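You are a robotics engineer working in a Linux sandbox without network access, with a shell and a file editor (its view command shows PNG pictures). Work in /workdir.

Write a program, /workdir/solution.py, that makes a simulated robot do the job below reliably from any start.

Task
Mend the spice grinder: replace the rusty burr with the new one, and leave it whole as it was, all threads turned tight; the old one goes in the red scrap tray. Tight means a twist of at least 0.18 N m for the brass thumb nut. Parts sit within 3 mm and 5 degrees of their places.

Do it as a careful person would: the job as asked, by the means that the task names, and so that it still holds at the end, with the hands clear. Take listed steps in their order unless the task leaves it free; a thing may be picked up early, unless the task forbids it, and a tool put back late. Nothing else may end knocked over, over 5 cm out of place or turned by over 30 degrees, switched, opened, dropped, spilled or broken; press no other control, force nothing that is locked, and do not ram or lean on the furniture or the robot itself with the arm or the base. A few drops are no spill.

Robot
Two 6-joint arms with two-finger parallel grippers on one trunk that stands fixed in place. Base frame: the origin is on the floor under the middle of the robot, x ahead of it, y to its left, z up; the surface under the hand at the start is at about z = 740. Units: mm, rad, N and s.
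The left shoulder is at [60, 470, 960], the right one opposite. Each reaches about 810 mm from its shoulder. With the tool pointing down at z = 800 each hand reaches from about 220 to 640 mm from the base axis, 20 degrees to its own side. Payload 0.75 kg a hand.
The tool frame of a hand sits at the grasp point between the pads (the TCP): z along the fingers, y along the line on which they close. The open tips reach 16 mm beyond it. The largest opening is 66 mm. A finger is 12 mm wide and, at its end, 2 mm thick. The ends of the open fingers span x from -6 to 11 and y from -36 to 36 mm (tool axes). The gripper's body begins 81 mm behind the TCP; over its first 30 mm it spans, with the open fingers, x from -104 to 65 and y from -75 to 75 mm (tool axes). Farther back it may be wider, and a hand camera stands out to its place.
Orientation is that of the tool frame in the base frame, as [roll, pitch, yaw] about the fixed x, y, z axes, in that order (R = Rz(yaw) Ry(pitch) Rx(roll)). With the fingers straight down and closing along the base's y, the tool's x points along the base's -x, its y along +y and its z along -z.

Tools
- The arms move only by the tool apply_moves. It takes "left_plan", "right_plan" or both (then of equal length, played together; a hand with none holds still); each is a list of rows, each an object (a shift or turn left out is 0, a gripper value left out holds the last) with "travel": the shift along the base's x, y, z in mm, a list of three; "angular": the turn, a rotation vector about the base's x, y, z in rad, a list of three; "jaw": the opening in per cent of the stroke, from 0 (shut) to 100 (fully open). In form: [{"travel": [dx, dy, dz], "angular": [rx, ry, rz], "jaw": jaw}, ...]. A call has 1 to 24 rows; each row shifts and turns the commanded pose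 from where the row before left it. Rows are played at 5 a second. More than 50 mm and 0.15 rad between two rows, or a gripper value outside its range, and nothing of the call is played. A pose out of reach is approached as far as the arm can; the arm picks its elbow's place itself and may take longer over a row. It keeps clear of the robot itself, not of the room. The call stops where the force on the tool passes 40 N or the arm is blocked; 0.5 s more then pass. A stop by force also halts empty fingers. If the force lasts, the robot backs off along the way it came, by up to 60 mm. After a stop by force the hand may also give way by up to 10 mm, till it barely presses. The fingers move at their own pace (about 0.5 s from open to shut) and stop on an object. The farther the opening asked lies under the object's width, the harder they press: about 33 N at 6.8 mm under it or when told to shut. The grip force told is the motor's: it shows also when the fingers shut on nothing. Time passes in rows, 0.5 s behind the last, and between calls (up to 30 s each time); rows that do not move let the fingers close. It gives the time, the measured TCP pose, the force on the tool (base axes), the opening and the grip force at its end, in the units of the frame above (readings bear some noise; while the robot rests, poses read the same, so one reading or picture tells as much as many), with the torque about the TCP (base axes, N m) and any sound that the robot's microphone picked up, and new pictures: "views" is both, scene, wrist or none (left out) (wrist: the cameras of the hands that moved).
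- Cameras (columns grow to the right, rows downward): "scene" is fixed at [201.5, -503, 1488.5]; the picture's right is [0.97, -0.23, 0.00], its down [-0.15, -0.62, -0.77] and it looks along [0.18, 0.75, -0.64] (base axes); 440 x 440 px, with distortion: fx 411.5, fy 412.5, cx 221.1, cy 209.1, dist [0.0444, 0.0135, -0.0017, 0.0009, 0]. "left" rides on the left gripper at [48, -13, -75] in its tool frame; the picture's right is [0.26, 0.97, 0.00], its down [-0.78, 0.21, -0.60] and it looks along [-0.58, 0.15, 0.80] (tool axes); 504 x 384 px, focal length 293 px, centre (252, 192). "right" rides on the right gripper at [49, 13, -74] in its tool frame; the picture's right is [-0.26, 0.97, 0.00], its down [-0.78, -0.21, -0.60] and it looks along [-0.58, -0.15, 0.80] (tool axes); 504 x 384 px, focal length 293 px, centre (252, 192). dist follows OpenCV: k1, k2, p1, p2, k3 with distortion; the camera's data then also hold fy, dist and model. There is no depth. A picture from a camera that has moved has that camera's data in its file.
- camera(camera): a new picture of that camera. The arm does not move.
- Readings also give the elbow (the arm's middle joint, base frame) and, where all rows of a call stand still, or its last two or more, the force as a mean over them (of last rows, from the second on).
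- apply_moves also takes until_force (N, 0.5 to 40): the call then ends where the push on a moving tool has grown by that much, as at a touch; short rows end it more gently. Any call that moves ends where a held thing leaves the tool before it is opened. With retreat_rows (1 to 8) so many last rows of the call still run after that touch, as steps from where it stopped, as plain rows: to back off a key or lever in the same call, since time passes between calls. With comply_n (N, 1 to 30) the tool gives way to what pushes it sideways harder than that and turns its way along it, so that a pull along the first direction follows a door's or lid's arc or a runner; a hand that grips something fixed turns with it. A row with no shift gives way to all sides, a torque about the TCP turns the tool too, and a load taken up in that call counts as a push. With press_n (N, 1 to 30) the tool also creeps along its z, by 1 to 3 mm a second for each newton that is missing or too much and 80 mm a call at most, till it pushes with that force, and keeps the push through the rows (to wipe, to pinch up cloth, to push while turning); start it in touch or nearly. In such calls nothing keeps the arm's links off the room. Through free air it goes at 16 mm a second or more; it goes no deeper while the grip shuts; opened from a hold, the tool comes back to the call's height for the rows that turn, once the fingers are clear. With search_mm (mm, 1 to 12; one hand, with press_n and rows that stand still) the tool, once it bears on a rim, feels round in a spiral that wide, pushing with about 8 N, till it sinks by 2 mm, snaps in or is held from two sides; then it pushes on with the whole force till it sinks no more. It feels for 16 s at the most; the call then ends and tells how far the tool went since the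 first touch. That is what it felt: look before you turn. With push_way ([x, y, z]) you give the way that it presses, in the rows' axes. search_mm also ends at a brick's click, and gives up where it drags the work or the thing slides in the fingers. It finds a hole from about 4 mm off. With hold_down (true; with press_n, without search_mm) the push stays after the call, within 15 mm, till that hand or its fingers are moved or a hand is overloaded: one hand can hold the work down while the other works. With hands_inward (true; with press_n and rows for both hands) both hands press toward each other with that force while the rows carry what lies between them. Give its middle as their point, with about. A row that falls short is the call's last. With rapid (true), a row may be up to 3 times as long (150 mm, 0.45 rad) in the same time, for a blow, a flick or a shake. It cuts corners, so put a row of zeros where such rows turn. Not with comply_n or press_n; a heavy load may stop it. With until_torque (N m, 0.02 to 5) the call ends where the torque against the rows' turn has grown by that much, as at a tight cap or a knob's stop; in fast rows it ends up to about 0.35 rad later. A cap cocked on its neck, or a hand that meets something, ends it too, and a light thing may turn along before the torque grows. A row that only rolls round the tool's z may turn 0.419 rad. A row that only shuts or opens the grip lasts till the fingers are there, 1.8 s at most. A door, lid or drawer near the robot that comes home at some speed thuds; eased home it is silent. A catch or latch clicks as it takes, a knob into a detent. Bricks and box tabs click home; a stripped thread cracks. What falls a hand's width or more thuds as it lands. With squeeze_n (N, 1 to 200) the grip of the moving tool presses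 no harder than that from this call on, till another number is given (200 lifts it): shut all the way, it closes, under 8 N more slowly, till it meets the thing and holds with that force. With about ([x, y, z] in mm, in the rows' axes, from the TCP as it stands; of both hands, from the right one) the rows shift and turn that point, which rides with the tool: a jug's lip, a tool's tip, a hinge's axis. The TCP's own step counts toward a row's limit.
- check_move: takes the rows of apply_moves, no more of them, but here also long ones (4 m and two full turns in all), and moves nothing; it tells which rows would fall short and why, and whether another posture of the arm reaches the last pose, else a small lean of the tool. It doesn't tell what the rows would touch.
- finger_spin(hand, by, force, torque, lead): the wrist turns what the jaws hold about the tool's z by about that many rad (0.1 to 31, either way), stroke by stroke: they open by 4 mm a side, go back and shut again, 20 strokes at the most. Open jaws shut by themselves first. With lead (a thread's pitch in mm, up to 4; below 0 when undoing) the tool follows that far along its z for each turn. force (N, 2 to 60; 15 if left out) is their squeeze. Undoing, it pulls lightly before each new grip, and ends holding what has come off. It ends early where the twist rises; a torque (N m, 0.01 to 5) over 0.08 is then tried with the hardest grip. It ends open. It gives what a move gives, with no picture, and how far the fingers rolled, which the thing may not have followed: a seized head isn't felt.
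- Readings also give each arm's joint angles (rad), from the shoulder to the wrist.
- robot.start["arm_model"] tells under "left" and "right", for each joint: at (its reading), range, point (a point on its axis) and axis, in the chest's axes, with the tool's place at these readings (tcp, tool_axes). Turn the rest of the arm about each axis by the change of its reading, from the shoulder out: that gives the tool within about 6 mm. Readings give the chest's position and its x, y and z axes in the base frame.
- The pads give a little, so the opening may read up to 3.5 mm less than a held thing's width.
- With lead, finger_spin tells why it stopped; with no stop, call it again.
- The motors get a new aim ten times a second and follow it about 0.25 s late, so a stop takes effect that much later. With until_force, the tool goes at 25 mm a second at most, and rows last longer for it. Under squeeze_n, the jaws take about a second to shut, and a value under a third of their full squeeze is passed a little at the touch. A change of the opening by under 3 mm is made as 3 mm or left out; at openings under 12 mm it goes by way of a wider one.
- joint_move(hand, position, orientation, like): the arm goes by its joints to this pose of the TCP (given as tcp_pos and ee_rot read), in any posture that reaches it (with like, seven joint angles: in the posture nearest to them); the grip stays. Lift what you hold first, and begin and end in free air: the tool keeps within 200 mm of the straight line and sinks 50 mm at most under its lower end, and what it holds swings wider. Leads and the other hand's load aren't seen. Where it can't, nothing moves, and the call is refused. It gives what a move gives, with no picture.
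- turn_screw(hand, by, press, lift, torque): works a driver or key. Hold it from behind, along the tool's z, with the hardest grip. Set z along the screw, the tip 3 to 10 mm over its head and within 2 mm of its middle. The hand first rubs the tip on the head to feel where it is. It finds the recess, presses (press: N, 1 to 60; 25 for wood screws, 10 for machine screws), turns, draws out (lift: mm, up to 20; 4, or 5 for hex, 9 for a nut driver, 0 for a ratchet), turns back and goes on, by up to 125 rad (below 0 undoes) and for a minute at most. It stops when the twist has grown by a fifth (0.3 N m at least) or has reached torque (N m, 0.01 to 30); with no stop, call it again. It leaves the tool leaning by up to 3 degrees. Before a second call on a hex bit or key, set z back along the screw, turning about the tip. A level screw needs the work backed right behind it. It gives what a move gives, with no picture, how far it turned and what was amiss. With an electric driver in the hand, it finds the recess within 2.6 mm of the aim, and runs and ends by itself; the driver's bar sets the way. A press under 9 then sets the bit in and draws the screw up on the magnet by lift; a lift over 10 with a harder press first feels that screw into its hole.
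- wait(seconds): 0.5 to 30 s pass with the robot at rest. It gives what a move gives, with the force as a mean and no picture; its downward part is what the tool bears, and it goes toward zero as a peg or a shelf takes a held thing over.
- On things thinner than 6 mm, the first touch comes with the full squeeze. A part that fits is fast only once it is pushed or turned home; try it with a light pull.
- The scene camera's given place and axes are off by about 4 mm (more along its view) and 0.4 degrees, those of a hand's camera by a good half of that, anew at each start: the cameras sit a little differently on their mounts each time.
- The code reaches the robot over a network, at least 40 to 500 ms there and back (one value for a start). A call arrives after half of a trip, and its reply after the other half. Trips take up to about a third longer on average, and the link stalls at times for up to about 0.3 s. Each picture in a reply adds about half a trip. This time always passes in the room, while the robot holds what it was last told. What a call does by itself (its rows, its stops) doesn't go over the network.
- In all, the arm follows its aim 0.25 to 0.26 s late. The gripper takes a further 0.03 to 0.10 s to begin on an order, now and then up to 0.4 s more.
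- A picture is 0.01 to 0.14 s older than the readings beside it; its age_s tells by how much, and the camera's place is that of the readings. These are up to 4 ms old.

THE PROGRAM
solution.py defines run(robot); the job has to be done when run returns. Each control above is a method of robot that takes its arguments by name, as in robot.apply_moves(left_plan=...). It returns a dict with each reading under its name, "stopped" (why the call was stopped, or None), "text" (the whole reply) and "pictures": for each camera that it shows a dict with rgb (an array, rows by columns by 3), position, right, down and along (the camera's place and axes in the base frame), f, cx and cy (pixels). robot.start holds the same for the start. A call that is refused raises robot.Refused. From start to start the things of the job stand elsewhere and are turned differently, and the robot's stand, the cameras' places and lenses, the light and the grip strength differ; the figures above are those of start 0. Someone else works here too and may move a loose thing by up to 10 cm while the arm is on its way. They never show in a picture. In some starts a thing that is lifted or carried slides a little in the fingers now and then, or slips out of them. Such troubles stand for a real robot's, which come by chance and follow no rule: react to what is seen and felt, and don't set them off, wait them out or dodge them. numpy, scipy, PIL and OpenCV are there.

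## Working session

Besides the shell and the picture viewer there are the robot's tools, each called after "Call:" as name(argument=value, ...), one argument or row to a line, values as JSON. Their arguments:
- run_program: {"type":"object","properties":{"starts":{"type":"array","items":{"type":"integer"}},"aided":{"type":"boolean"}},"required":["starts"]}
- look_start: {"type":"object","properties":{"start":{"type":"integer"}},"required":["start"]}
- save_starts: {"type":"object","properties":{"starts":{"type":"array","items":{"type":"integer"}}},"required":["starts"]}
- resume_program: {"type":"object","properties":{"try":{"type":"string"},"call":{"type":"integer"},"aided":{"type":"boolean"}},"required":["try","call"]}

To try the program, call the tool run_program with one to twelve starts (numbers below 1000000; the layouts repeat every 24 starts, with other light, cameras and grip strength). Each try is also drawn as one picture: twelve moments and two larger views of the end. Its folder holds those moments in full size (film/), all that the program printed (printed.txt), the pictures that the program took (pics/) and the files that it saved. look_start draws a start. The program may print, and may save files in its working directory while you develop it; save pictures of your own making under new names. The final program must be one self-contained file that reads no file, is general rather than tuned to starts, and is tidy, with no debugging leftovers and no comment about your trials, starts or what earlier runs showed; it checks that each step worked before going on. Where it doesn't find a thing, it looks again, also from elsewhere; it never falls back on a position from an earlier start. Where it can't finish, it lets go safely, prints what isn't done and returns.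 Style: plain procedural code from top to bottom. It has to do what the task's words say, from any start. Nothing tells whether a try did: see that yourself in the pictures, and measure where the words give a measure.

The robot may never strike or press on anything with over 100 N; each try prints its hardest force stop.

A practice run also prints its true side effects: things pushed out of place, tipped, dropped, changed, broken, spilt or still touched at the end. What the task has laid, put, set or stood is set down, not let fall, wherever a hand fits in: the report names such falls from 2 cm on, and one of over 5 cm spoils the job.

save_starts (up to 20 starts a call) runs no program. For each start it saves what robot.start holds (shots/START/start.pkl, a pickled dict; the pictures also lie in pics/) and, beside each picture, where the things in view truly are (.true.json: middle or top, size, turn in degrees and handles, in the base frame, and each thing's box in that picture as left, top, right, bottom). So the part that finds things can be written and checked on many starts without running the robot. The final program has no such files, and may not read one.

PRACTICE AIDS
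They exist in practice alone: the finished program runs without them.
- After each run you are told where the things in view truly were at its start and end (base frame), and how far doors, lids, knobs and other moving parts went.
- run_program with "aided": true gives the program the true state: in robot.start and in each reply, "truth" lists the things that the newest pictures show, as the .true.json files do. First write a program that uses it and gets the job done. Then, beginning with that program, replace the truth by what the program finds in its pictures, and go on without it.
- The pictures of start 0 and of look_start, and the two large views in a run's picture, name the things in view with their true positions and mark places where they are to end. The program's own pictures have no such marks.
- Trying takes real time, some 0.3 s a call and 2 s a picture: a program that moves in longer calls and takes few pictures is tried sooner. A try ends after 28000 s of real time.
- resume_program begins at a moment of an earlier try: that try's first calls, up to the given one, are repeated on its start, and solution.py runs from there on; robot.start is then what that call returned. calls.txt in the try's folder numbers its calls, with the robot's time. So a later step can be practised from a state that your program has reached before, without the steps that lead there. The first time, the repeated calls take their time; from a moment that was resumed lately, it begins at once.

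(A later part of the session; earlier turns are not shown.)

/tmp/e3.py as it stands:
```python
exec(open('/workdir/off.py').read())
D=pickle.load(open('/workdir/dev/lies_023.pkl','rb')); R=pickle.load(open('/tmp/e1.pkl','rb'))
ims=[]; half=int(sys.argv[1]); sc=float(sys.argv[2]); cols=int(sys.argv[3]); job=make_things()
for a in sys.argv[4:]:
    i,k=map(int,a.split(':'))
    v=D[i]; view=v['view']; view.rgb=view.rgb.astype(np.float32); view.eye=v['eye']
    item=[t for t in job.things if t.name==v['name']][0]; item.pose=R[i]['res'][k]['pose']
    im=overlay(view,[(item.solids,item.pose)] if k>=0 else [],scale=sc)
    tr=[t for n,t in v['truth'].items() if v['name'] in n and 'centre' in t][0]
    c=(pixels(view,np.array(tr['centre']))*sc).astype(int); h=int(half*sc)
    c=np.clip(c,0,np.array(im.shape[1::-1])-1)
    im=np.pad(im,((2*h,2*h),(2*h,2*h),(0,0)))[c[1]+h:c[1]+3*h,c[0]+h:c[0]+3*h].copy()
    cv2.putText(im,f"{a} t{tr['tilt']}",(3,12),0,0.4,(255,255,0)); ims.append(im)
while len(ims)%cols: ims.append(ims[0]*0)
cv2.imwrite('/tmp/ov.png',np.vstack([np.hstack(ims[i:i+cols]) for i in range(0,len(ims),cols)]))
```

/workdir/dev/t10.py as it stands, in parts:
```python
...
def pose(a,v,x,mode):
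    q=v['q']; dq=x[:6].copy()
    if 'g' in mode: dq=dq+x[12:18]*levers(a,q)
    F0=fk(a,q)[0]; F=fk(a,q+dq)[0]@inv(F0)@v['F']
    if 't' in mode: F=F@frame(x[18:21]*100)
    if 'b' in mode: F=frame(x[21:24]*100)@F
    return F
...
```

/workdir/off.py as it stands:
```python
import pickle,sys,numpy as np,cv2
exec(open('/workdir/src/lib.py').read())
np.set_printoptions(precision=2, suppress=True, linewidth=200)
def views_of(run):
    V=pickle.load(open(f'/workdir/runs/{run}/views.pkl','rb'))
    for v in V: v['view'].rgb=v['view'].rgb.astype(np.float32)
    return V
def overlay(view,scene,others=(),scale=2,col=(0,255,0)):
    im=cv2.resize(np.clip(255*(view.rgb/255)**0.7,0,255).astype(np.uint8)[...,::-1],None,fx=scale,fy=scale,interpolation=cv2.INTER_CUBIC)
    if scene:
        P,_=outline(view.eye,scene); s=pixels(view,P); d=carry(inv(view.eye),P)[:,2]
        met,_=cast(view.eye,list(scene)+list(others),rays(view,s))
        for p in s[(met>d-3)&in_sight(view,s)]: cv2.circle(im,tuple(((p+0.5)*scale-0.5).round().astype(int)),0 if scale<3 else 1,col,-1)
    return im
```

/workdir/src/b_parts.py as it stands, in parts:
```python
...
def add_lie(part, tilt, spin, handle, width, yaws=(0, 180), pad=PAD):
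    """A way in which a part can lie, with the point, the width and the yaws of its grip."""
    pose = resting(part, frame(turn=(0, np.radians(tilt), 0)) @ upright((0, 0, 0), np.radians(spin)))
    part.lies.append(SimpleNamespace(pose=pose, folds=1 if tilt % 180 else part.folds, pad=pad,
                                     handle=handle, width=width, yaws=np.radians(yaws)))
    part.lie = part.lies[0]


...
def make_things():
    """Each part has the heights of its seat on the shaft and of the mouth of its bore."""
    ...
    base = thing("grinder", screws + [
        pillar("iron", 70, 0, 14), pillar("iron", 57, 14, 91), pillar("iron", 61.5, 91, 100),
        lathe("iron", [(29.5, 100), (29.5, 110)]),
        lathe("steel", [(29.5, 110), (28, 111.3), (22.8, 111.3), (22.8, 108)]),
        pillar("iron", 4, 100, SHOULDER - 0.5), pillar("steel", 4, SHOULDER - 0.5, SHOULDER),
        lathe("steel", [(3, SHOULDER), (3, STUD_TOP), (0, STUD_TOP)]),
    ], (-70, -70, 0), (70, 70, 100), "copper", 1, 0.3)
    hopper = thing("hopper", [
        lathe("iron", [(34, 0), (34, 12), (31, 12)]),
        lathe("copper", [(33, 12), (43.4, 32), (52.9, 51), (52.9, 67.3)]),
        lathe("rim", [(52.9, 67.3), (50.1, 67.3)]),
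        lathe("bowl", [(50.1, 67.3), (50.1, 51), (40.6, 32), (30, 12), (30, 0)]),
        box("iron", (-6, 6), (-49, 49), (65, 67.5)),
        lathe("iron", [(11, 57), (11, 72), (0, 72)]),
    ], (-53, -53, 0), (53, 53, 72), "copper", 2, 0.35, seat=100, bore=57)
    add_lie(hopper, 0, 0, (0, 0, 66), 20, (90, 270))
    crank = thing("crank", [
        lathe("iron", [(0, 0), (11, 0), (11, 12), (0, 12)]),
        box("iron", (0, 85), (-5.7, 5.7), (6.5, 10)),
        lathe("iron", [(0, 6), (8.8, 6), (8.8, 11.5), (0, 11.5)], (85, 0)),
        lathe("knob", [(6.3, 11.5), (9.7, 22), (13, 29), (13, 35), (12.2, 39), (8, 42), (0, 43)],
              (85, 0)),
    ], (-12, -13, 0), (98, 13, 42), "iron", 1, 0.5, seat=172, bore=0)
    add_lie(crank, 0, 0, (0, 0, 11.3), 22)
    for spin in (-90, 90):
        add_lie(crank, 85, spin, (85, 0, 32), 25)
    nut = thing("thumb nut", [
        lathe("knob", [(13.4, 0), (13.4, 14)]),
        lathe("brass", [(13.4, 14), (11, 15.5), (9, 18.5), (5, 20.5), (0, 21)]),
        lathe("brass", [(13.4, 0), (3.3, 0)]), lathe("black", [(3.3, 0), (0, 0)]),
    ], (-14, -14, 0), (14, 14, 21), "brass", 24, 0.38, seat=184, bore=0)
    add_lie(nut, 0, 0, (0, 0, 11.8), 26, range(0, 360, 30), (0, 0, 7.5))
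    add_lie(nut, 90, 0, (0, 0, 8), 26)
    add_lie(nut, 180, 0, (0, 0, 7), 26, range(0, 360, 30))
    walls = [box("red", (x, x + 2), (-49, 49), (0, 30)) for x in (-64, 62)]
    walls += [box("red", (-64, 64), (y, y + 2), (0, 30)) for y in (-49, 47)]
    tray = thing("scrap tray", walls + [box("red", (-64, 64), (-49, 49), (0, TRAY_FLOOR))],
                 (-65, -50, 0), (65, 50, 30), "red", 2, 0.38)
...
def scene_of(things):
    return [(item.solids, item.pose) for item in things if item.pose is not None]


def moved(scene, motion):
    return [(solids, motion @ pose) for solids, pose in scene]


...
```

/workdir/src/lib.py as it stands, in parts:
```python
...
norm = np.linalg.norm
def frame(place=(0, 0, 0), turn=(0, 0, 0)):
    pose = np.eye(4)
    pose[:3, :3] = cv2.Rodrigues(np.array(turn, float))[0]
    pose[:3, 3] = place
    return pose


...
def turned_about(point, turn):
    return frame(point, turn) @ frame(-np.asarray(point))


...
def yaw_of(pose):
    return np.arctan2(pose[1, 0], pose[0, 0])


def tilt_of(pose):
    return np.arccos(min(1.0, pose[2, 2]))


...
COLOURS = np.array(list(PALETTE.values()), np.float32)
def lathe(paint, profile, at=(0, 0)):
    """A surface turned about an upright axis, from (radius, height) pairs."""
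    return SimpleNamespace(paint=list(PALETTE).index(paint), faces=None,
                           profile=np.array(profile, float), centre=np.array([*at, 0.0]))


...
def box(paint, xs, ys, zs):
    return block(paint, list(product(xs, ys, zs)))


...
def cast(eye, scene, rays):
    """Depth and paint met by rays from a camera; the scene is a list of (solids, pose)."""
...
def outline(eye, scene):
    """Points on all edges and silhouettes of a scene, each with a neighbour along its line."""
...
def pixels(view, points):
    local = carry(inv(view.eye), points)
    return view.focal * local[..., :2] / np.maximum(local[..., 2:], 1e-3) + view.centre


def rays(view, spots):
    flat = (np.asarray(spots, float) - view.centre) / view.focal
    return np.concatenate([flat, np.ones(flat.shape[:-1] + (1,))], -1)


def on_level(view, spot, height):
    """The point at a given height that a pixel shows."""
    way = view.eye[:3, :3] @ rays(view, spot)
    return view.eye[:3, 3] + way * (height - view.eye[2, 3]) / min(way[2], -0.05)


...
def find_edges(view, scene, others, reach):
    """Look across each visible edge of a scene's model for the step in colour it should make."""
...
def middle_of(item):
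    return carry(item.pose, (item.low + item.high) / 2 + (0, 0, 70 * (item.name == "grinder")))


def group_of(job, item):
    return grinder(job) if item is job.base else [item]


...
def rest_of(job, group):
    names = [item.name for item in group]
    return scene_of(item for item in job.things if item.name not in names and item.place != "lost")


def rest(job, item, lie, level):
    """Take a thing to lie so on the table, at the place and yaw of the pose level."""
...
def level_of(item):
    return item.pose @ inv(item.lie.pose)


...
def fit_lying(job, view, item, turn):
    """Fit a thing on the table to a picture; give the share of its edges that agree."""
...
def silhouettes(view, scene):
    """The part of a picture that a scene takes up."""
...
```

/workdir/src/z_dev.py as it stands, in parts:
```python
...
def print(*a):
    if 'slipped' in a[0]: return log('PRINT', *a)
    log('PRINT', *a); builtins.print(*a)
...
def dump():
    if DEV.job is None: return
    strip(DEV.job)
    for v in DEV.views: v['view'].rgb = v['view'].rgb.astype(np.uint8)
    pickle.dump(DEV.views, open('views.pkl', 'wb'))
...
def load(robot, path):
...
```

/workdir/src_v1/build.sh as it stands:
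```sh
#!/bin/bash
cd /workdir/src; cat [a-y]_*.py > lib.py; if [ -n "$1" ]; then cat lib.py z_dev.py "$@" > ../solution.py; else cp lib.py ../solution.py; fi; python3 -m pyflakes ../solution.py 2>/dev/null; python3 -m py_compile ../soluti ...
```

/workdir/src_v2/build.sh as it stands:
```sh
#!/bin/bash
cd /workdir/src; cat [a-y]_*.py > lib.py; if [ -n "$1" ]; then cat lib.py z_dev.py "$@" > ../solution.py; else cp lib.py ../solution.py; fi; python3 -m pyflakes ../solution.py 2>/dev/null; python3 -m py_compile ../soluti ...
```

View /tmp/ov.png

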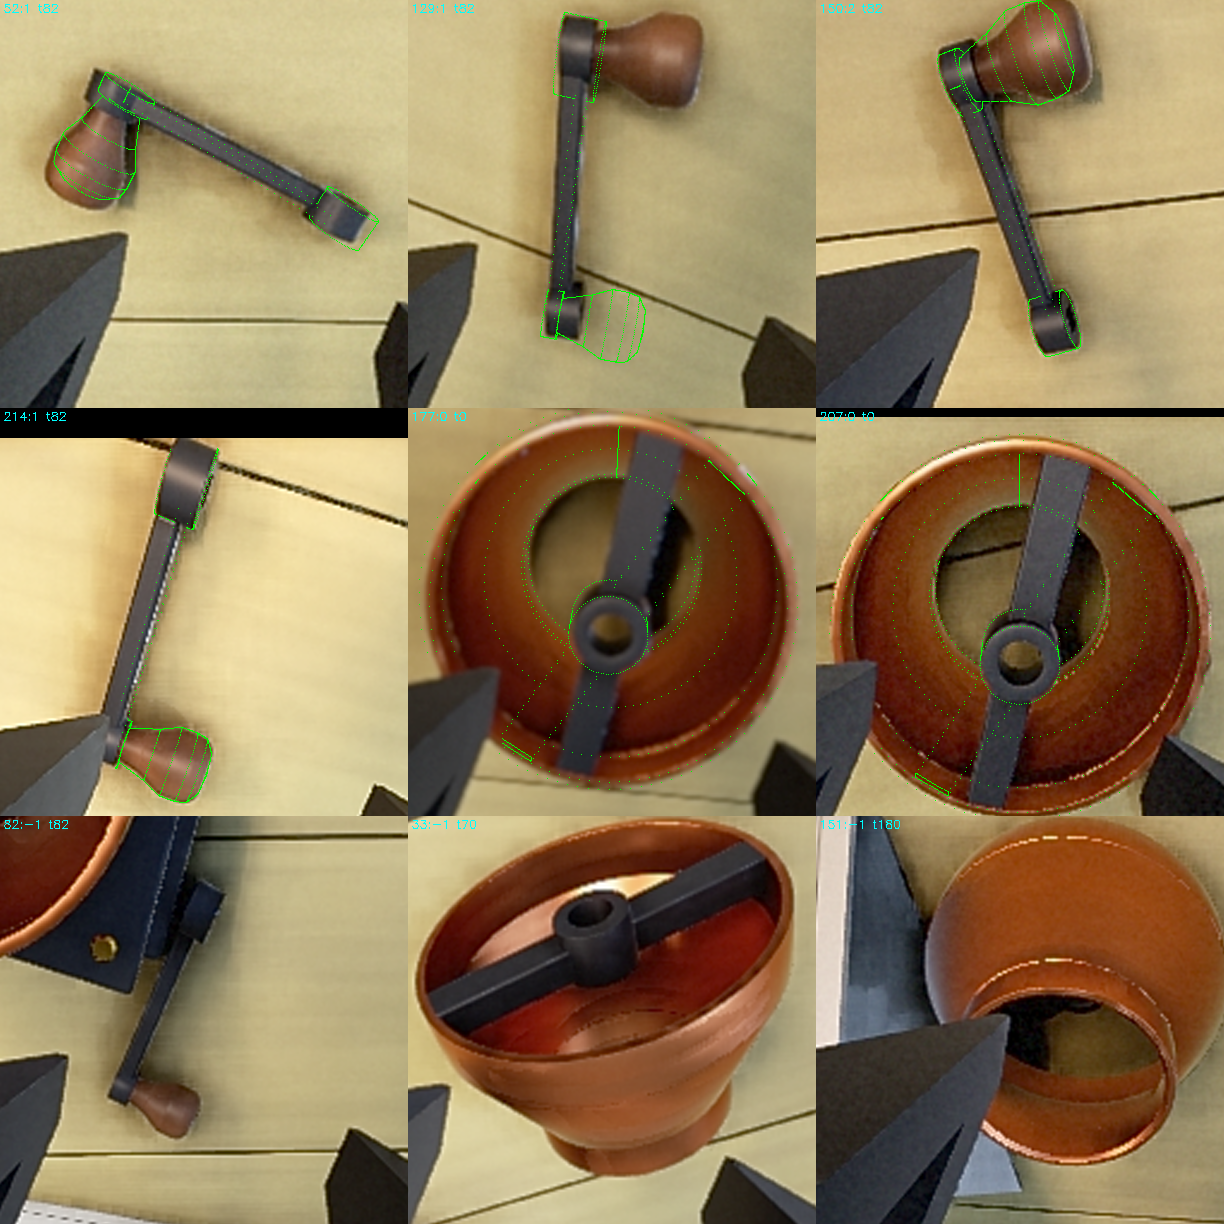

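```bash
cd /workdir; cp -r src src_v3; cat > /tmp/newmatch.py <<'E'
def hues(rgb, usual):
    """Warmth, blueness and lightness of colours, all of which are zero for the bare table."""
    red, green, blue = np.moveaxis(rgb / usual, -1, 0)
    light = (red + green) / 2
    return np.stack([1.3 * (red - green) / (red + green + 0.1), (blue - light) / (blue + light + 0.1),
                     WL * (light - 1) / (light + 1)], -1).astype(np.float32)
WL=0.8
def table_colour(rgb):
    red, green, blue = np.moveaxis(rgb + 4, -1, 0)
    yellow = (green > 1.25 * blue) & (green > 0.7 * red) & (green < 1.1 * red) & (green > 70)
    return np.median(rgb[yellow], axis=0) if yellow.sum() > 500 else COLOURS[0]

def match(view, scene, middle, span, hidden=False):
    spots = pixels(view, outline(view.eye, scene)[0])
    low = np.maximum(spots.min(0) - 10, -span)
    high = np.minimum(spots.max(0) + 10, view.size + span)
    if (high - low < 10).any():
        return np.eye(4), 0.0
    grain = int((high - low).max() // 80) + 1
    low, high, span = (low // grain).astype(int), (high // grain).astype(int), int(span / grain) + 1
    grid = np.stack(np.meshgrid(*map(np.arange, low, high)), -1)
    depth, paint = cast(view.eye, scene, rays(view, (grid.reshape(-1, 2) + 0.5) * grain - 0.5))
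    drawing = cv2.GaussianBlur(hues(COLOURS, COLOURS[0])[paint].reshape(*grid.shape[:2], 3), (3, 3), 0)
    zone = cv2.dilate(np.isfinite(depth).reshape(grid.shape[:2]).astype(np.float32), np.ones((9, 9)))

    width, height = view.size // grain
    seen = ~(view.mask | hidden)
    both = np.dstack([view.hues * seen[..., None], seen])[:height * grain, :width * grain].astype(np.float32)
    both = cv2.resize(both, (width, height), interpolation=cv2.INTER_AREA)
    both = np.pad(both, ((3 * span,) * 2, (3 * span,) * 2, (0, 0)))
    both = both[low[1] + 2 * span:high[1] + 4 * span, low[0] + 2 * span:high[0] + 4 * span]
    picture, seen = both[..., :3], both[..., 3]

    def total(image, kernel):
        return cv2.matchTemplate(image, kernel, cv2.TM_CCORR)

    score = 2 * total(picture, drawing) / (total((picture ** 2).sum(2), zone) + 1
                                          + total(0.3 + 0.7 * seen, (drawing ** 2).sum(2)))
    best = np.unravel_index(score.argmax(), score.shape)
    spot = pixels(view, middle) + grain * (np.array(best[::-1]) - span)
    return frame(on_level(view, spot, middle[2]) - middle), score[best]

def best_match(job, view, item, lie, middle, span):
    rest(job, item, lie, frame(turn=(0, 0, yaw_of(level_of(item)))))
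    rest(job, item, lie, frame(middle - middle_of(item)) @ level_of(item))
    group, count = group_of(job, item), 24 // lie.folds
    hidden = silhouettes(view, rest_of(job, group))
    for yaws, reach in ((np.arange(count) - count // 2, span), ((0, -1 / 3, 1 / 3), 6)):
        tries, middle = [], middle_of(item)
        for yaw in yaws:
            turn = turned_about(middle, (0, 0, yaw * np.pi / 12))
            shift, score = match(view, moved(scene_of(group), turn), middle, reach, hidden)
            tries.append((score, shift @ turn @ level_of(item)))
        score, level = max(tries, key=lambda one: one[0])
        rest(job, item, lie, level)
    return score, level
E
python3 - <<'E'
import re
s=open('/workdir/src/b_parts.py').read()
s=s.replace('''        lathe("iron", [(34, 0), (34, 12), (31, 12)]),
        lathe("copper", [(33, 12), (43.4, 32), (52.9, 51), (52.9, 67.3)]),''','''        lathe("copper", [(34, 0), (34, 12), (33, 12), (43.4, 32), (52.9, 51), (52.9, 67.3)]),''')
s=s.replace('box("iron", (-6, 6), (-49, 49), (65, 67.5))','box("iron", (-6, 6), (-49, 49), (60, 67.5))')
s=s.replace('''        lathe("knob", [(13.4, 0), (13.4, 14)]),
        lathe("brass", [(13.4, 14), (11, 15.5), (9, 18.5), (5, 20.5), (0, 21)]),
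        lathe("brass", [(13.4, 0), (3.3, 0)]), lathe("black", [(3.3, 0), (0, 0)]),''','''        lathe("brass", [(3.3, 0), (13.4, 0), (13.4, 14), (11, 15.5), (9, 18.5), (5, 20.5), (0, 21)]),
        lathe("black", [(3.3, 0), (0, 0)]),''')
s=s.replace('add_lie(crank, 85,','add_lie(crank, 82,').replace('box("iron", (0, 85), (-5.7, 5.7), (6.5, 10))','box("iron", (0, 85), (-5.7, 5.7), (3.5, 9.5))').replace('[(0, 6), (8.8, 6), (8.8, 11.5), (0, 11.5)]','[(0, 1.5), (8.8, 1.5), (8.8, 11.5), (0, 11.5)]')
open('/workdir/src/b_parts.py','w').write(s)
E
cd src; ./build.sh; cd ..
cat > /tmp/e1.py <<'E'
exec(open('/workdir/off.py').read()); exec(open('/tmp/newmatch.py').read())
D=pickle.load(open('/workdir/dev/lies_023.pkl','rb'))
rows={}; part=int(sys.argv[1])
for i,v in enumerate(D):
    if i%2!=part or (len(sys.argv)>2 and sys.argv[2] not in v['name']): continue
    job=make_things(); job.main=1
    view=v['view']; view.rgb=view.rgb.astype(np.float32); view.eye=v['eye']; view.hues=hues(view.rgb,table_colour(view.rgb))
    for t in job.things:
        t.pose,t.place=v['things'][t.name]
    item=[t for t in job.things if t.name==v['name']][0]
    tr=[t for n,t in v['truth'].items() if item.name in n and 'centre' in t][0]
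    item.lie=min(item.lies,key=lambda l: norm(l.pose[2,:3]-item.pose[2,:3]))
    middle=middle_of(item); res=[]
    off=np.array(v['truth']['spice grinder base']['centre'][:2])-job.base.pose[:2,3]
    hidden=silhouettes(view,rest_of(job,[item]))
    for lie in item.lies:
        score,level=best_match(job,view,item,lie,middle,120); rest(job,item,lie,level); p0=item.pose.copy()
        share=fit_lying(job,view,item,0.2)
        sc=scene_of([item]); ncc=match(view,sc,middle_of(item),1,hidden)[1]
        e=find_edges(view,sc,rest_of(job,[item]),3)
        err=norm(middle_of(item)[:2]+off-tr['centre'][:2])
        res.append(dict(lie=round(np.degrees(tilt_of(lie.pose))),score=score,share=share,ncc=ncc,n=e.sought if e else 0,err=err,pose=item.pose.copy(),p0=p0))
    rows[i]=r=dict(i=i,run=v['run'],call=v['call'],name=item.name,tilt=tr['tilt'],z=tr['foot_top_z'],res=res)
    print(r['i'],r['run'][9:],r['name'][:5],'t%d z%d'%(r['tilt'],r['z'][0]-740),' | '.join('%d: %d>%d s%d n%d e%d'%(x['lie'],100*x['score'],100*x['ncc'],100*x['share'],x['n'],x['err']) for x in r['res']))
pickle.dump(rows,open(f'/tmp/e1_{part}.pkl','wb'))
E
cat > /tmp/e1.sh <<'E'
export OMP_NUM_THREADS=1 OPENBLAS_NUM_THREADS=1
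python3 /tmp/e1.py 0 $1 > /tmp/e1a.txt & python3 /tmp/e1.py 1 $1 > /tmp/e1b.txt; wait; cat /tmp/e1a.txt /tmp/e1b.txt | sort -n > /tmp/e1.txt
python3 -c "
import pickle; a=pickle.load(open('/tmp/e1_0.pkl','rb')); a.update(pickle.load(open('/tmp/e1_1.pkl','rb'))); pickle.dump(a,open('/tmp/e1.pkl','wb'))"
E
time bash /tmp/e1.sh; grep -E "thumb|crank" /tmp/e1.txt
```

```text
1 12 thumb t77 z105 0: 53>50 s50 n19 e398 | 90: 53>48 s50 n18 e387 | 180: 53>50 s39 n26 e367
2 12 thumb t77 z105 0: 23>23 s0 n0 e254 | 90: 26>25 s35 n37 e255 | 180: 23>23 s0 n0 e258
3 12 crank t0 z168 0: 67>67 s43 n99 e192 | 82: 69>68 s36 n105 e202 | 82: 60>58 s30 n49 e339
4 12 crank t0 z168 0: 27>28 s0 n52 e152 | 82: 37>43 s17 n63 e157 | 82: 25>28 s26 n80 e163
5 12 crank t0 z168 0: 70>72 s21 n36 e58 | 82: 63>65 s0 n23 e42 | 82: 68>66 s22 n24 e51
6 12 crank t0 z168 0: 64>64 s39 n97 e320 | 82: 65>65 s20 n164 e201 | 82: 55>62 s50 n64 e286
9 13 thumb t90 z0 0: 66>66 s54 n37 e4 | 90: 67>67 s75 n39 e5 | 180: 62>62 s53 n44 e4
10 13 thumb t90 z0 0: 67>68 s28 n36 e169 | 90: 69>70 s72 n39 e167 | 180: 59>61 s37 n53 e169
11 13 thumb t90 z0 0: 66>66 s61 n37 e5 | 90: 66>66 s68 n38 e3 | 180: 62>62 s60 n43 e3
12 13 crank t0 z0 0: 79>80 s93 n124 e3 | 82: 67>66 s27 n154 e18 | 82: 63>63 s30 n144 e19
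14 14 thumb t0 z190 0: 53>53 s0 n0 e123 | 90: 52>52 s0 n38 e122 | 180: 47>47 s0 n0 e120
15 14 thumb t0 z190 0: 55>56 s0 n39 e123 | 90: 56>56 s20 n34 e120 | 180: 49>49 s16 n43 e121
16 14 thumb t0 z190 0: 51>51 s0 n0 e124 | 90: 52>52 s19 n39 e119 | 180: 45>45 s0 n46 e120
17 14 thumb t0 z190 0: 54>53 s0 n0 e126 | 90: 54>53 s22 n34 e122 | 180: 47>47 s0 n0 e121
18 14 thumb t0 z0 0: 70>70 s94 n50 e0 | 90: 70>70 s80 n53 e8 | 180: 66>65 s70 n63 e5
19 14 crank t82 z-4 0: 72>72 s56 n106 e16 | 82: 82>82 s67 n138 e2 | 82: 71>71 s57 n111 e4
26 15 thumb t180 z113 0: 26>26 s12 n62 e355 | 90: 29>29 s21 n79 e355 | 180: 29>30 s32 n56 e221
27 15 thumb t180 z113 0: 23>24 s0 n0 e227 | 90: 31>31 s0 n82 e229 | 180: 34>35 s19 n46 e253
28 15 thumb t180 z113 0: 29>29 s0 n0 e253 | 90: 33>33 s18 n57 e309 | 180: 26>26 s0 n0 e313
29 15 thumb t180 z113 0: 27>27 s26 n36 e447 | 90: 31>30 s15 n45 e236 | 180: 33>33 s29 n48 e445
30 15 thumb t180 z113 0: 44>44 s25 n65 e585 | 90: 46>39 s27 n73 e584 | 180: 41>41 s39 n86 e582
31 15 crank t82 z-4 0: 68>69 s35 n130 e17 | 82: 81>80 s57 n153 e3 | 82: 74>74 s64 n111 e2
45 16 thumb t90 z-5 0: 75>75 s50 n59 e4 | 90: 77>77 s60 n65 e1 | 180: 69>69 s57 n75 e2
46 16 thumb t90 z-5 0: 76>75 s61 n60 e4 | 90: 77>77 s64 n60 e1 | 180: 70>70 s65 n78 e2
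47 16 thumb t90 z-5 0: 31>31 s0 n0 e997 | 90: 31>31 s0 n0 e997 | 180: 29>29 s0 n0 e994
48 16 thumb t90 z-5 0: 73>72 s63 n57 e4 | 90: 74>74 s68 n63 e1 | 180: 68>68 s52 n79 e0
49 16 thumb t90 z-5 0: 23>24 s0 n0 e831 | 90: 37>36 s0 n0 e658 | 180: 31>32 s18 n51 e838
50 16 thumb t90 z-5 0: 27>27 s0 n0 e356 | 90: 31>31 s0 n0 e356 | 180: 25>25 s0 n0 e358
51 16 thumb t90 z-5 0: 75>75 s56 n57 e5 | 90: 76>76 s67 n65 e1 | 180: 70>70 s55 n75 e0
52 16 crank t82 z-4 0: 74>74 s42 n123 e13 | 82: 80>80 s59 n147 e1 | 82: 67>66 s38 n147 e32
53 16 crank t82 z-4 0: 74>74 s42 n130 e14 | 82: 80>81 s55 n143 e2 | 82: 70>70 s47 n145 e3
54 16 crank t82 z-4 0: 60>65 s47 n45 e342 | 82: 59>66 s38 n35 e339 | 82: 54>56 s42 n41 e349
55 16 crank t82 z-4 0: 75>75 s52 n123 e14 | 82: 81>80 s61 n148 e1 | 82: 69>70 s34 n146 e3
56 16 crank t82 z-4 0: 69>69 s8 n121 e466 | 82: 66>67 s0 n0 e545 | 82: 67>69 s0 n0 e545
57 16 crank t82 z-4 0: 76>76 s46 n131 e13 | 82: 81>81 s65 n141 e1 | 82: 73>72 s54 n138 e3
58 16 crank t82 z-4 0: 74>74 s37 n128 e14 | 82: 79>80 s56 n147 e2 | 82: 68>67 s38 n154 e31
59 16 crank t82 z-4 0: 74>75 s46 n128 e13 | 82: 80>81 s60 n146 e2 | 82: 71>71 s51 n143 e3
60 16 crank t82 z-4 0: 75>75 s51 n130 e13 | 82: 79>80 s63 n139 e2 | 82: 71>71 s54 n135 e3
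61 16 crank t82 z-4 0: 74>74 s50 n118 e13 | 82: 80>80 s61 n152 e1 | 82: 69>70 s35 n152 e3
62 16 crank t82 z-4 0: 74>75 s40 n135 e13 | 82: 82>81 s53 n148 e2 | 82: 71>70 s51 n144 e3
63 16 crank t82 z-4 0: 74>76 s26 n69 e1017 | 82: 72>73 s22 n79 e1011 | 82: 56>56 s0 n0 e1097
80 17 thumb t0 z190 0: 45>46 s0 n0 e123 | 90: 47>48 s0 n0 e121 | 180: 41>43 s0 n0 e122
81 17 thumb t0 z190 0: 40>40 s0 n0 e110 | 90: 40>40 s0 n0 e107 | 180: 33>34 s0 n0 e109
82 17 crank t82 z-4 0: 76>74 s16 n100 e23 | 82: 73>73 s46 n114 e2 | 82: 72>72 s58 n102 e32
83 17 crank t82 z-4 0: 76>74 s20 n93 e22 | 82: 73>73 s48 n118 e3 | 82: 70>70 s53 n106 e32
84 17 crank t82 z-4 0: 47>47 s58 n74 e423 | 82: 51>56 s48 n43 e251 | 82: 49>53 s29 n48 e288
85 17 crank t82 z-4 0: 73>73 s0 n0 e549 | 82: 65>66 s0 n0 e541 | 82: 70>70 s0 n0 e555
99 18 thumb t0 z0 0: 72>72 s95 n48 e2 | 90: 70>70 s54 n49 e7 | 180: 67>67 s87 n62 e5
100 18 thumb t0 z0 0: 71>72 s97 n48 e2 | 90: 70>70 s71 n48 e8 | 180: 67>67 s83 n62 e5
101 18 thumb t0 z0 0: 21>21 s0 n0 e199 | 90: 26>24 s13 n91 e197 | 180: 30>30 s19 n54 e219
102 18 thumb t0 z0 0: 22>22 s0 n0 e757 | 90: 23>24 s0 n0 e753 | 180: 22>22 s22 n46 e852
103 18 thumb t0 z0 0: 70>70 s95 n45 e1 | 90: 68>68 s60 n46 e6 | 180: 65>65 s89 n56 e3
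104 18 crank t82 z-4 0: 77>77 s68 n93 e20 | 82: 79>80 s52 n110 e7 | 82: 75>73 s42 n114 e35
120 19 thumb t108 z108 0: 27>25 s14 n73 e490 | 90: 35>36 s11 n54 e504 | 180: 30>31 s19 n52 e502
121 19 thumb t108 z108 0: 32>32 s0 n0 e232 | 90: 37>37 s0 n0 e234 | 180: 30>30 s0 n0 e235
122 19 thumb t108 z108 0: 32>32 s0 n0 e229 | 90: 36>35 s11 n71 e227 | 180: 30>30 s0 n0 e231
123 19 thumb t108 z108 0: 46>46 s23 n69 e651 | 90: 48>52 s28 n81 e649 | 180: 46>47 s35 n89 e650
124 19 thumb t108 z108 0: 48>48 s48 n34 e703 | 90: 49>48 s35 n29 e703 | 180: 48>48 s37 n39 e704
125 19 thumb t108 z108 0: 22>22 s32 n36 e783 | 90: 25>25 s45 n40 e784 | 180: 25>25 s30 n45 e782
126 19 thumb t108 z108 0: 26>25 s13 n68 e440 | 90: 32>28 s14 n97 e437 | 180: 34>33 s29 n59 e312
127 19 thumb t108 z108 0: 51>51 s32 n64 e666 | 90: 52>52 s34 n73 e664 | 180: 47>47 s26 n86 e666
128 19 thumb t108 z108 0: 36>36 s0 n0 e231 | 90: 41>40 s33 n27 e232 | 180: 35>34 s0 n0 e234
129 19 crank t82 z-4 0: 72>72 s35 n127 e15 | 82: 68>66 s47 n140 e5 | 82: 82>81 s56 n152 e2
130 19 crank t82 z-4 0: 72>71 s26 n125 e16 | 82: 69>68 s51 n146 e5 | 82: 83>84 s57 n155 e1
131 19 crank t82 z-4 0: 49>49 s24 n83 e294 | 82: 52>52 s25 n87 e307 | 82: 48>48 s20 n87 e312
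132 19 crank t82 z-4 0: 72>72 s32 n122 e15 | 82: 68>66 s48 n143 e5 | 82: 82>81 s63 n155 e2
144 20 thumb t0 z100 0: 30>31 s40 n24 e44 | 90: 32>35 s0 n0 e48 | 180: 28>29 s22 n42 e45
145 20 thumb t0 z100 0: 59>60 s42 n51 e281 | 90: 60>61 s32 n59 e277 | 180: 50>51 s20 n70 e278
146 20 thumb t0 z100 0: 65>65 s42 n30 e426 | 90: 67>65 s56 n35 e415 | 180: 63>63 s50 n40 e418
147 20 thumb t0 z100 0: 20>20 s0 n0 e120 | 90: 22>21 s28 n37 e125 | 180: 18>18 s0 n0 e115
148 20 thumb t0 z100 0: 67>67 s48 n47 e304 | 90: 68>69 s53 n45 e296 | 180: 63>63 s33 n63 e296
149 20 thumb t0 z100 0: 68>67 s57 n33 e408 | 90: 68>68 s48 n36 e397 | 180: 64>64 s42 n40 e402
150 20 crank t82 z-4 0: 70>71 s47 n122 e11 | 82: 68>67 s38 n138 e5 | 82: 79>80 s63 n153 e8
159 21 thumb t75 z110 0: 48>47 s17 n47 e348 | 90: 49>47 s34 n57 e351 | 180: 46>46 s6 n68 e349
160 21 thumb t75 z110 0: 38>38 s0 n0 e235 | 90: 41>40 s14 n71 e240 | 180: 35>35 s0 n0 e238
161 21 thumb t75 z110 0: 36>37 s0 n0 e710 | 90: 39>40 s0 n0 e712 | 180: 36>36 s0 n0 e712
162 21 thumb t75 z110 0: 12>12 s0 n43 e661 | 90: 17>18 s18 n36 e754 | 180: 16>16 s31 n68 e753
163 21 thumb t75 z110 0: 38>40 s27 n43 e591 | 90: 40>41 s28 n44 e591 | 180: 44>42 s26 n39 e596
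164 21 thumb t75 z110 0: 34>34 s0 n0 e713 | 90: 34>34 s0 n0 e709 | 180: 34>34 s0 n0 e708
165 21 thumb t75 z110 0: 53>50 s22 n44 e467 | 90: 53>53 s20 n48 e450 | 180: 52>51 s20 n62 e457
166 21 thumb t75 z110 0: 18>17 s15 n39 e649 | 90: 22>22 s47 n34 e783 | 180: 20>20 s45 n43 e756
167 21 thumb t75 z110 0: 33>33 s0 n0 e254 | 90: 37>37 s0 n65 e256 | 180: 29>29 s8 n77 e278
168 21 crank t82 z-4 0: 42>42 s28 n40 e361 | 82: 29>31 s19 n35 e508 | 82: 41>39 s24 n43 e350
169 21 crank t82 z-4 0: 67>67 s8 n105 e449 | 82: 67>58 s8 n139 e479 | 82: 65>65 s0 n0 e488
170 21 crank t82 z-4 0: 31>31 s0 n0 e650 | 82: 34>32 s9 n102 e640 | 82: 29>27 s7 n112 e643
171 21 crank t82 z-4 0: 29>28 s8 n94 e652 | 82: 21>27 s17 n31 e576 | 82: 17>17 s23 n49 e567
172 21 crank t82 z-4 0: 74>72 s28 n85 e1008 | 82: 67>65 s14 n68 e1044 | 82: 60>60 s5 n151 e1049
173 21 crank t82 z-4 0: 73>71 s28 n87 e1010 | 82: 66>66 s6 n104 e1043 | 82: 64>67 s6 n90 e1043
174 21 crank t82 z-4 0: 70>70 s50 n113 e12 | 82: 77>78 s51 n141 e1 | 82: 68>68 s73 n59 e81
204 22 thumb t76 z110 0: 50>49 s10 n45 e317 | 90: 50>47 s29 n40 e321 | 180: 47>47 s16 n53 e317
205 22 thumb t76 z110 0: 67>68 s44 n58 e342 | 90: 69>70 s62 n55 e339 | 180: 62>62 s31 n69 e342
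206 22 crank t82 z-4 0: 71>70 s38 n115 e18 | 82: 66>66 s53 n149 e4 | 82: 80>80 s53 n158 e2
211 23 thumb t44 z107 0: 30>30 s39 n23 e240 | 90: 33>33 s40 n19 e150 | 180: 31>31 s28 n27 e237
212 23 thumb t44 z107 0: 62>64 s47 n58 e206 | 90: 62>65 s52 n58 e203 | 180: 59>59 s44 n70 e204
213 23 thumb t44 z107 0: 55>55 s35 n49 e356 | 90: 59>59 s33 n48 e360 | 180: 52>51 s20 n64 e356
214 23 crank t82 z-4 0: 67>69 s49 n79 e27 | 82: 74>74 s38 n120 e1 | 82: 62>62 s33 n60 e77
real	1m23.738s
user	2m42.470s
sys	0m1.032s
```

```bash
cd /workdir; sed -i "s#c=(pixels(view,np.array(tr\['centre'\]))\*sc)#c=(pixels(view,middle_of(item))*sc)#" /tmp/e3.py; python3 /tmp/e3.py 60 2 5 146:1 148:1 205:1 212:1 10:1 145:1 9:1 45:1 99:0 18:0; grep -E "hoppe" /tmp/e1.txt | awk '{printf "%s; ", $0} END {print ""}' | sed 's/hoppe //g'; grep -E "new b" /tmp/e1.txt
```

```text
7 12 t0 z0 0: 87>87 s48 n202 e2; 20 14 t180 z0 0: 71>71 s13 n217 e21; 21 14 t180 z0 0: 69>71 s11 n244 e21; 32 15 t70 z-29 0: 76>78 s35 n164 e29; 33 15 t70 z-29 0: 78>78 s39 n171 e30; 34 15 t70 z-29 0: 74>75 s31 n196 e31; 35 15 t70 z-29 0: 73>73 s32 n197 e30; 64 16 t70 z-28 0: 44>45 s13 n148 e11; 65 16 t70 z-28 0: 62>62 s11 n256 e5; 66 16 t70 z-28 0: 62>62 s14 n261 e7; 67 16 t70 z-28 0: 61>61 s9 n245 e4; 68 16 t70 z-28 0: 60>61 s13 n266 e7; 69 16 t70 z-28 0: 61>61 s9 n263 e3; 70 16 t70 z-28 0: 71>72 s11 n142 e19; 71 16 t70 z-28 0: 62>61 s9 n265 e5; 72 16 t70 z-28 0: 35>36 s16 n173 e17; 86 17 t0 z0 0: 87>87 s52 n227 e0; 105 18 t70 z-774 0: 8>8 s13 n243 e1000; 133 19 t179 z-1 0: 58>58 s16 n205 e7; 134 19 t179 z-1 0: 63>64 s7 n213 e2; 135 19 t179 z-1 0: 63>65 s9 n228 e2; 136 19 t179 z-1 0: 64>65 s11 n235 e6; 137 19 t179 z-1 0: 65>65 s11 n206 e4; 151 20 t180 z0 0: 63>63 s18 n234 e25; 152 20 t180 z0 0: 43>43 s28 n150 e354; 153 20 t180 z0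 0: 63>63 s14 n243 e20; 154 20 t180 z0 0: 68>66 s21 n240 e24; 155 20 t180 z0 0: 64>64 s16 n254 e26; 156 20 t180 z0 0: 62>62 s16 n233 e22; 175 21 t0 z0 0: 88>89 s45 n240 e1; 176 21 t0 z0 0: 89>89 s41 n238 e1; 177 21 t0 z0 0: 90>90 s43 n243 e0; 178 21 t0 z0 0: 89>89 s45 n248 e0; 196 21 t0 z0 0: 88>89 s40 n245 e3; 197 21 t0 z0 0: 89>89 s38 n239 e2; 198 21 t0 z0 0: 41>43 s0 n0 e542; 199 21 t0 z0 0: 43>45 s0 n0 e544; 200 21 t0 z0 0: 24>23 s4 n120 e610; 201 21 t0 z0 0: 39>41 s0 n0 e590; 202 21 t0 z0 0: 48>46 s4 n134 e555; 207 22 t0 z0 0: 86>87 s51 n230 e1; 208 22 t0 z0 0: 84>85 s56 n257 e0; 215 23 t176 z-3 0: 73>72 s11 n231 e18; 216 23 t176 z-3 0: 50>50 s17 n232 e551; 217 23 t176 z-3 0: 48>48 s14 n238 e424; 218 23 t176 z-3 0: 73>72 s13 n238 e16; 219 23 t176 z-3 0: 65>68 s22 n106 e24; 220 23 t176 z-3 0: 71>71 s12 n237 e12; 221 23 t176 z-3 0: 50>50 s18 n238 e552; 222 23 t176 z-3 0: 72>71 s11 n247 e13; 
0 12 new b t0 z0 0: 58>59 s100 n34 e1 | 106: 50>50 s0 n0 e173 | 180: 46>46 s100 n14 e2
8 13 new b t0 z0 0: 73>73 s94 n58 e2 | 106: 55>55 s68 n20 e31 | 180: 64>64 s100 n25 e2
13 14 new b t0 z0 0: 66>66 s97 n68 e1 | 106: 58>58 s50 n17 e23 | 180: 63>63 s100 n27 e0
25 15 new b t0 z0 0: 60>60 s100 n34 e3 | 106: 49>49 s0 n0 e132 | 180: 53>53 s0 n0 e123
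42 15 new b t0 z0 0: 67>67 s100 n81 e4 | 106: 56>56 s31 n22 e27 | 180: 62>62 s100 n34 e4
43 15 new b t0 z0 0: 72>73 s99 n104 e4 | 106: 53>60 s38 n30 e32 | 180: 66>67 s100 n45 e4
44 16 new b t0 z0 0: 58>58 s96 n28 e1 | 106: 63>63 s100 n11 e30 | 180: 55>55 s100 n12 e1
79 17 new b t0 z0 0: 73>73 s96 n63 e5 | 106: 58>57 s33 n18 e21 | 180: 67>67 s100 n26 e5
90 17 new b t0 z0 0: 46>46 s87 n54 e13 | 106: 59>54 s45 n20 e39 | 180: 15>19 s0 n0 e932
91 17 new b t0 z0 0: 25>18 s0 n0 e637 | 106: 37>42 s0 n0 e529 | 180: 26>22 s0 n0 e637
92 17 new b t0 z0 0: 14>14 s0 n0 e1274 | 106: 26>25 s0 n0 e1352 | 180: 14>20 s0 n0 e877
93 17 new b t0 z0 0: 22>19 s0 n0 e720 | 106: 54>50 s28 n44 e43 | 180: 18>17 s0 n0 e703
94 17 new b t0 z0 0: 15>14 s0 n0 e1224 | 106: 27>25 s0 n0 e1308 | 180: 14>22 s0 n0 e841
95 17 new b t0 z0 0: 46>46 s90 n52 e14 | 106: 57>57 s26 n0 e54 | 180: 15>15 s0 n0 e1348
96 17 new b t0 z0 0: 45>45 s76 n50 e13 | 106: 50>49 s42 n25 e39 | 180: 14>15 s0 n0 e1337
97 17 new b t0 z0 0: 46>46 s79 n44 e13 | 106: 28>24 s0 n0 e1269 | 180: 15>15 s0 n0 e1351
98 18 new b t0 z0 0: 70>70 s97 n42 e2 | 106: 69>68 s85 n14 e30 | 180: 71>70 s100 n14 e2
117 18 new b t0 z0 0: 58>59 s96 n55 e4 | 106: 17>18 s0 n0 e113 | 180: 55>55 s100 n20 e4
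118 18 new b t0 z0 0: 49>49 s94 n67 e6 | 106: 28>41 s0 n0 e159 | 180: 42>42 s100 n28 e5
119 19 new b t0 z0 0: 64>64 s90 n40 e2 | 106: 65>63 s69 n13 e32 | 180: 61>61 s100 n18 e2
143 20 new b t0 z0 0: 66>68 s96 n61 e1 | 106: 65>64 s0 n0 e68 | 180: 68>68 s100 n26 e2
158 21 new b t0 z0 0: 54>55 s96 n29 e2 | 106: 54>53 s88 n9 e27 | 180: 52>52 s91 n12 e1
188 21 new b t0 z0 0: 32>33 s0 n0 e165 | 106: 45>44 s26 n83 e14 | 180: 29>31 s0 n0 e160
189 21 new b t0 z0 0: 64>64 s98 n69 e1 | 106: 60>60 s38 n21 e26 | 180: 63>63 s100 n25 e1
190 21 new b t0 z0 0: 35>34 s0 n0 e251 | 106: 15>21 s0 n0 e742 | 180: 34>35 s0 n0 e142
191 21 new b t0 z0 0: 53>52 s25 n56 e250 | 106: 58>58 s0 n0 e251 | 180: 47>46 s0 n25 e258
192 21 new b t0 z0 0: 53>52 s14 n51 e440 | 106: 64>64 s0 n0 e433 | 180: 55>55 s0 n0 e438
193 21 new b t0 z0 0: 50>50 s89 n47 e1 | 106: 47>48 s0 n0 e137 | 180: 39>39 s0 n0 e80
194 21 new b t0 z0 0: 52>52 s100 n75 e1 | 106: 51>49 s15 n54 e26 | 180: 49>49 s46 n64 e1
195 21 new b t0 z0 0: 30>26 s61 n93 e1 | 106: 11>48 s25 n102 e33 | 180: 40>39 s15 n82 e4
203 22 new b t0 z0 0: 68>69 s100 n63 e1 | 106: 56>55 s38 n18 e22 | 180: 62>63 s96 n28 e1
210 23 new b t0 z0 0: 60>60 s98 n52 e1 | 106: 57>57 s0 n0 e51 | 180: 53>54 s100 n22 e1
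```

View /tmp/ov.png

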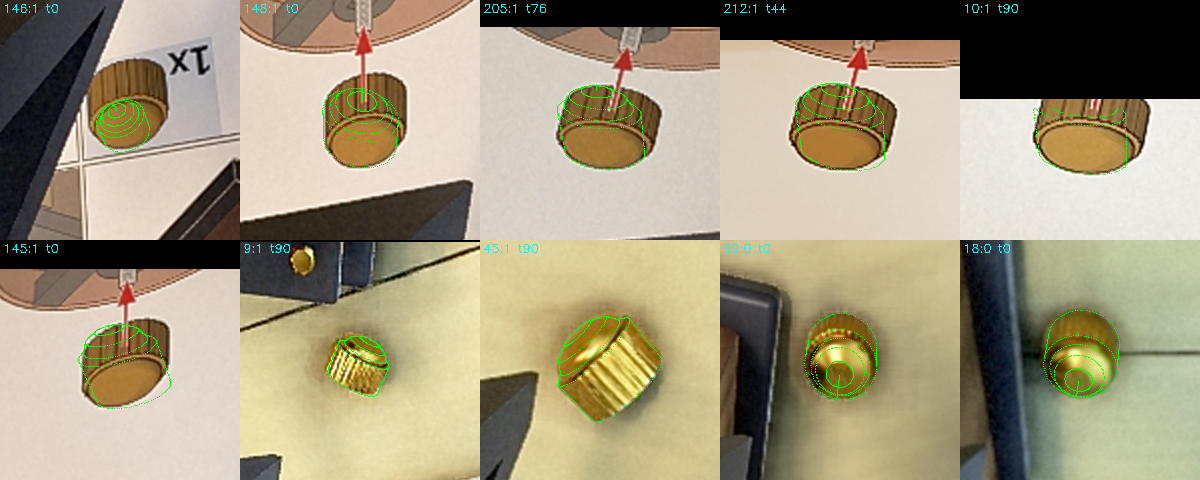

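```bash
cd /workdir; python3 /tmp/e3.py 60 2 5 90:0 95:0 188:1 195:0 194:0 118:0 44:1 98:0 43:0 193:0; grep -E "rusty" /tmp/e1.txt | sed 's/rusty //' | head -30
```

```text
22 14 t0 z100 0: 73>72 s19 n98 e291 | 106: 80>80 s90 n104 e291 | 180: 78>77 s21 n106 e299
23 14 t0 z100 0: 67>67 s16 n139 e291 | 106: 79>78 s75 n130 e290 | 180: 69>73 s11 n155 e311
24 14 t0 z100 0: 69>67 s18 n154 e289 | 106: 78>78 s48 n133 e292 | 180: 66>67 s9 n187 e302
36 15 t106 z-9 0: 72>71 s38 n95 e15 | 106: 82>82 s100 n105 e2 | 180: 75>75 s25 n101 e8
37 15 t106 z-9 0: 69>69 s26 n120 e5 | 106: 82>83 s88 n125 e2 | 180: 77>77 s43 n118 e5
38 15 t106 z-9 0: 67>67 s26 n141 e5 | 106: 79>80 s83 n161 e2 | 180: 69>68 s28 n173 e7
39 15 t0 z0 0: 84>84 s95 n93 e2 | 106: 78>76 s33 n102 e10 | 180: 78>78 s40 n91 e7
40 15 t0 z0 0: 85>85 s95 n120 e2 | 106: 81>81 s32 n123 e6 | 180: 78>78 s33 n117 e7
41 15 t0 z0 0: 84>85 s96 n163 e2 | 106: 77>77 s29 n153 e7 | 180: 72>75 s26 n136 e8
73 16 t106 z-9 0: 72>72 s26 n93 e11 | 106: 82>82 s99 n110 e2 | 180: 76>76 s25 n98 e8
74 16 t106 z-9 0: 70>71 s20 n108 e35 | 106: 86>86 s83 n135 e2 | 180: 78>78 s36 n129 e7
75 16 t106 z-9 0: 69>69 s20 n150 e5 | 106: 77>78 s76 n162 e2 | 180: 72>70 s36 n178 e11
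76 16 t0 z0 0: 82>82 s81 n93 e2 | 106: 76>76 s22 n101 e6 | 180: 78>78 s39 n99 e8
77 16 t0 z0 0: 84>84 s79 n108 e2 | 106: 77>77 s28 n123 e4 | 180: 78>78 s25 n125 e7
78 16 t0 z0 0: 84>84 s95 n141 e2 | 106: 79>79 s30 n150 e6 | 180: 74>76 s23 n138 e7
87 17 t0 z0 0: 84>84 s96 n103 e2 | 106: 80>80 s33 n109 e1 | 180: 79>79 s37 n110 e14
88 17 t0 z0 0: 85>85 s80 n118 e2 | 106: 79>80 s33 n130 e1 | 180: 77>77 s37 n124 e12
89 17 t0 z0 0: 86>86 s98 n152 e1 | 106: 79>78 s40 n159 e2 | 180: 75>76 s30 n149 e12
106 18 t180 z0 0: 72>72 s8 n92 e10 | 106: 76>75 s25 n94 e26 | 180: 88>88 s97 n99 e4
107 18 t180 z0 0: 72>71 s33 n109 e7 | 106: 72>72 s42 n134 e3 | 180: 77>77 s86 n126 e2
108 18 t180 z0 0: 70>70 s24 n159 e10 | 106: 75>75 s31 n169 e2 | 180: 77>78 s91 n174 e3
109 18 t106 z-16 0: 73>73 s26 n96 e1 | 106: 82>82 s90 n103 e4 | 180: 77>76 s31 n109 e5
110 18 t106 z-16 0: 68>68 s32 n134 e4 | 106: 80>81 s83 n122 e5 | 180: 73>71 s27 n136 e7
111 18 t106 z-16 0: 69>69 s26 n144 e1 | 106: 83>84 s79 n134 e6 | 180: 71>72 s22 n134 e11
112 18 t106 z-16 0: 69>69 s27 n123 e5 | 106: 81>82 s75 n115 e5 | 180: 73>72 s29 n134 e8
113 18 t106 z-16 0: 70>70 s26 n148 e1 | 106: 84>85 s84 n151 e5 | 180: 73>73 s23 n140 e10
114 18 t0 z0 0: 84>84 s85 n93 e7 | 106: 77>77 s22 n103 e13 | 180: 78>78 s32 n92 e4
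115 18 t0 z0 0: 85>85 s94 n119 e7 | 106: 77>77 s28 n109 e9 | 180: 78>76 s19 n122 e5
116 18 t0 z0 0: 84>85 s95 n154 e7 | 106: 79>79 s36 n158 e12 | 180: 76>76 s33 n139 e7
138 19 t0 z100 0: 76>75 s23 n79 e180 | 106: 86>86 s91 n95 e186 | 180: 76>76 s22 n102 e184
```

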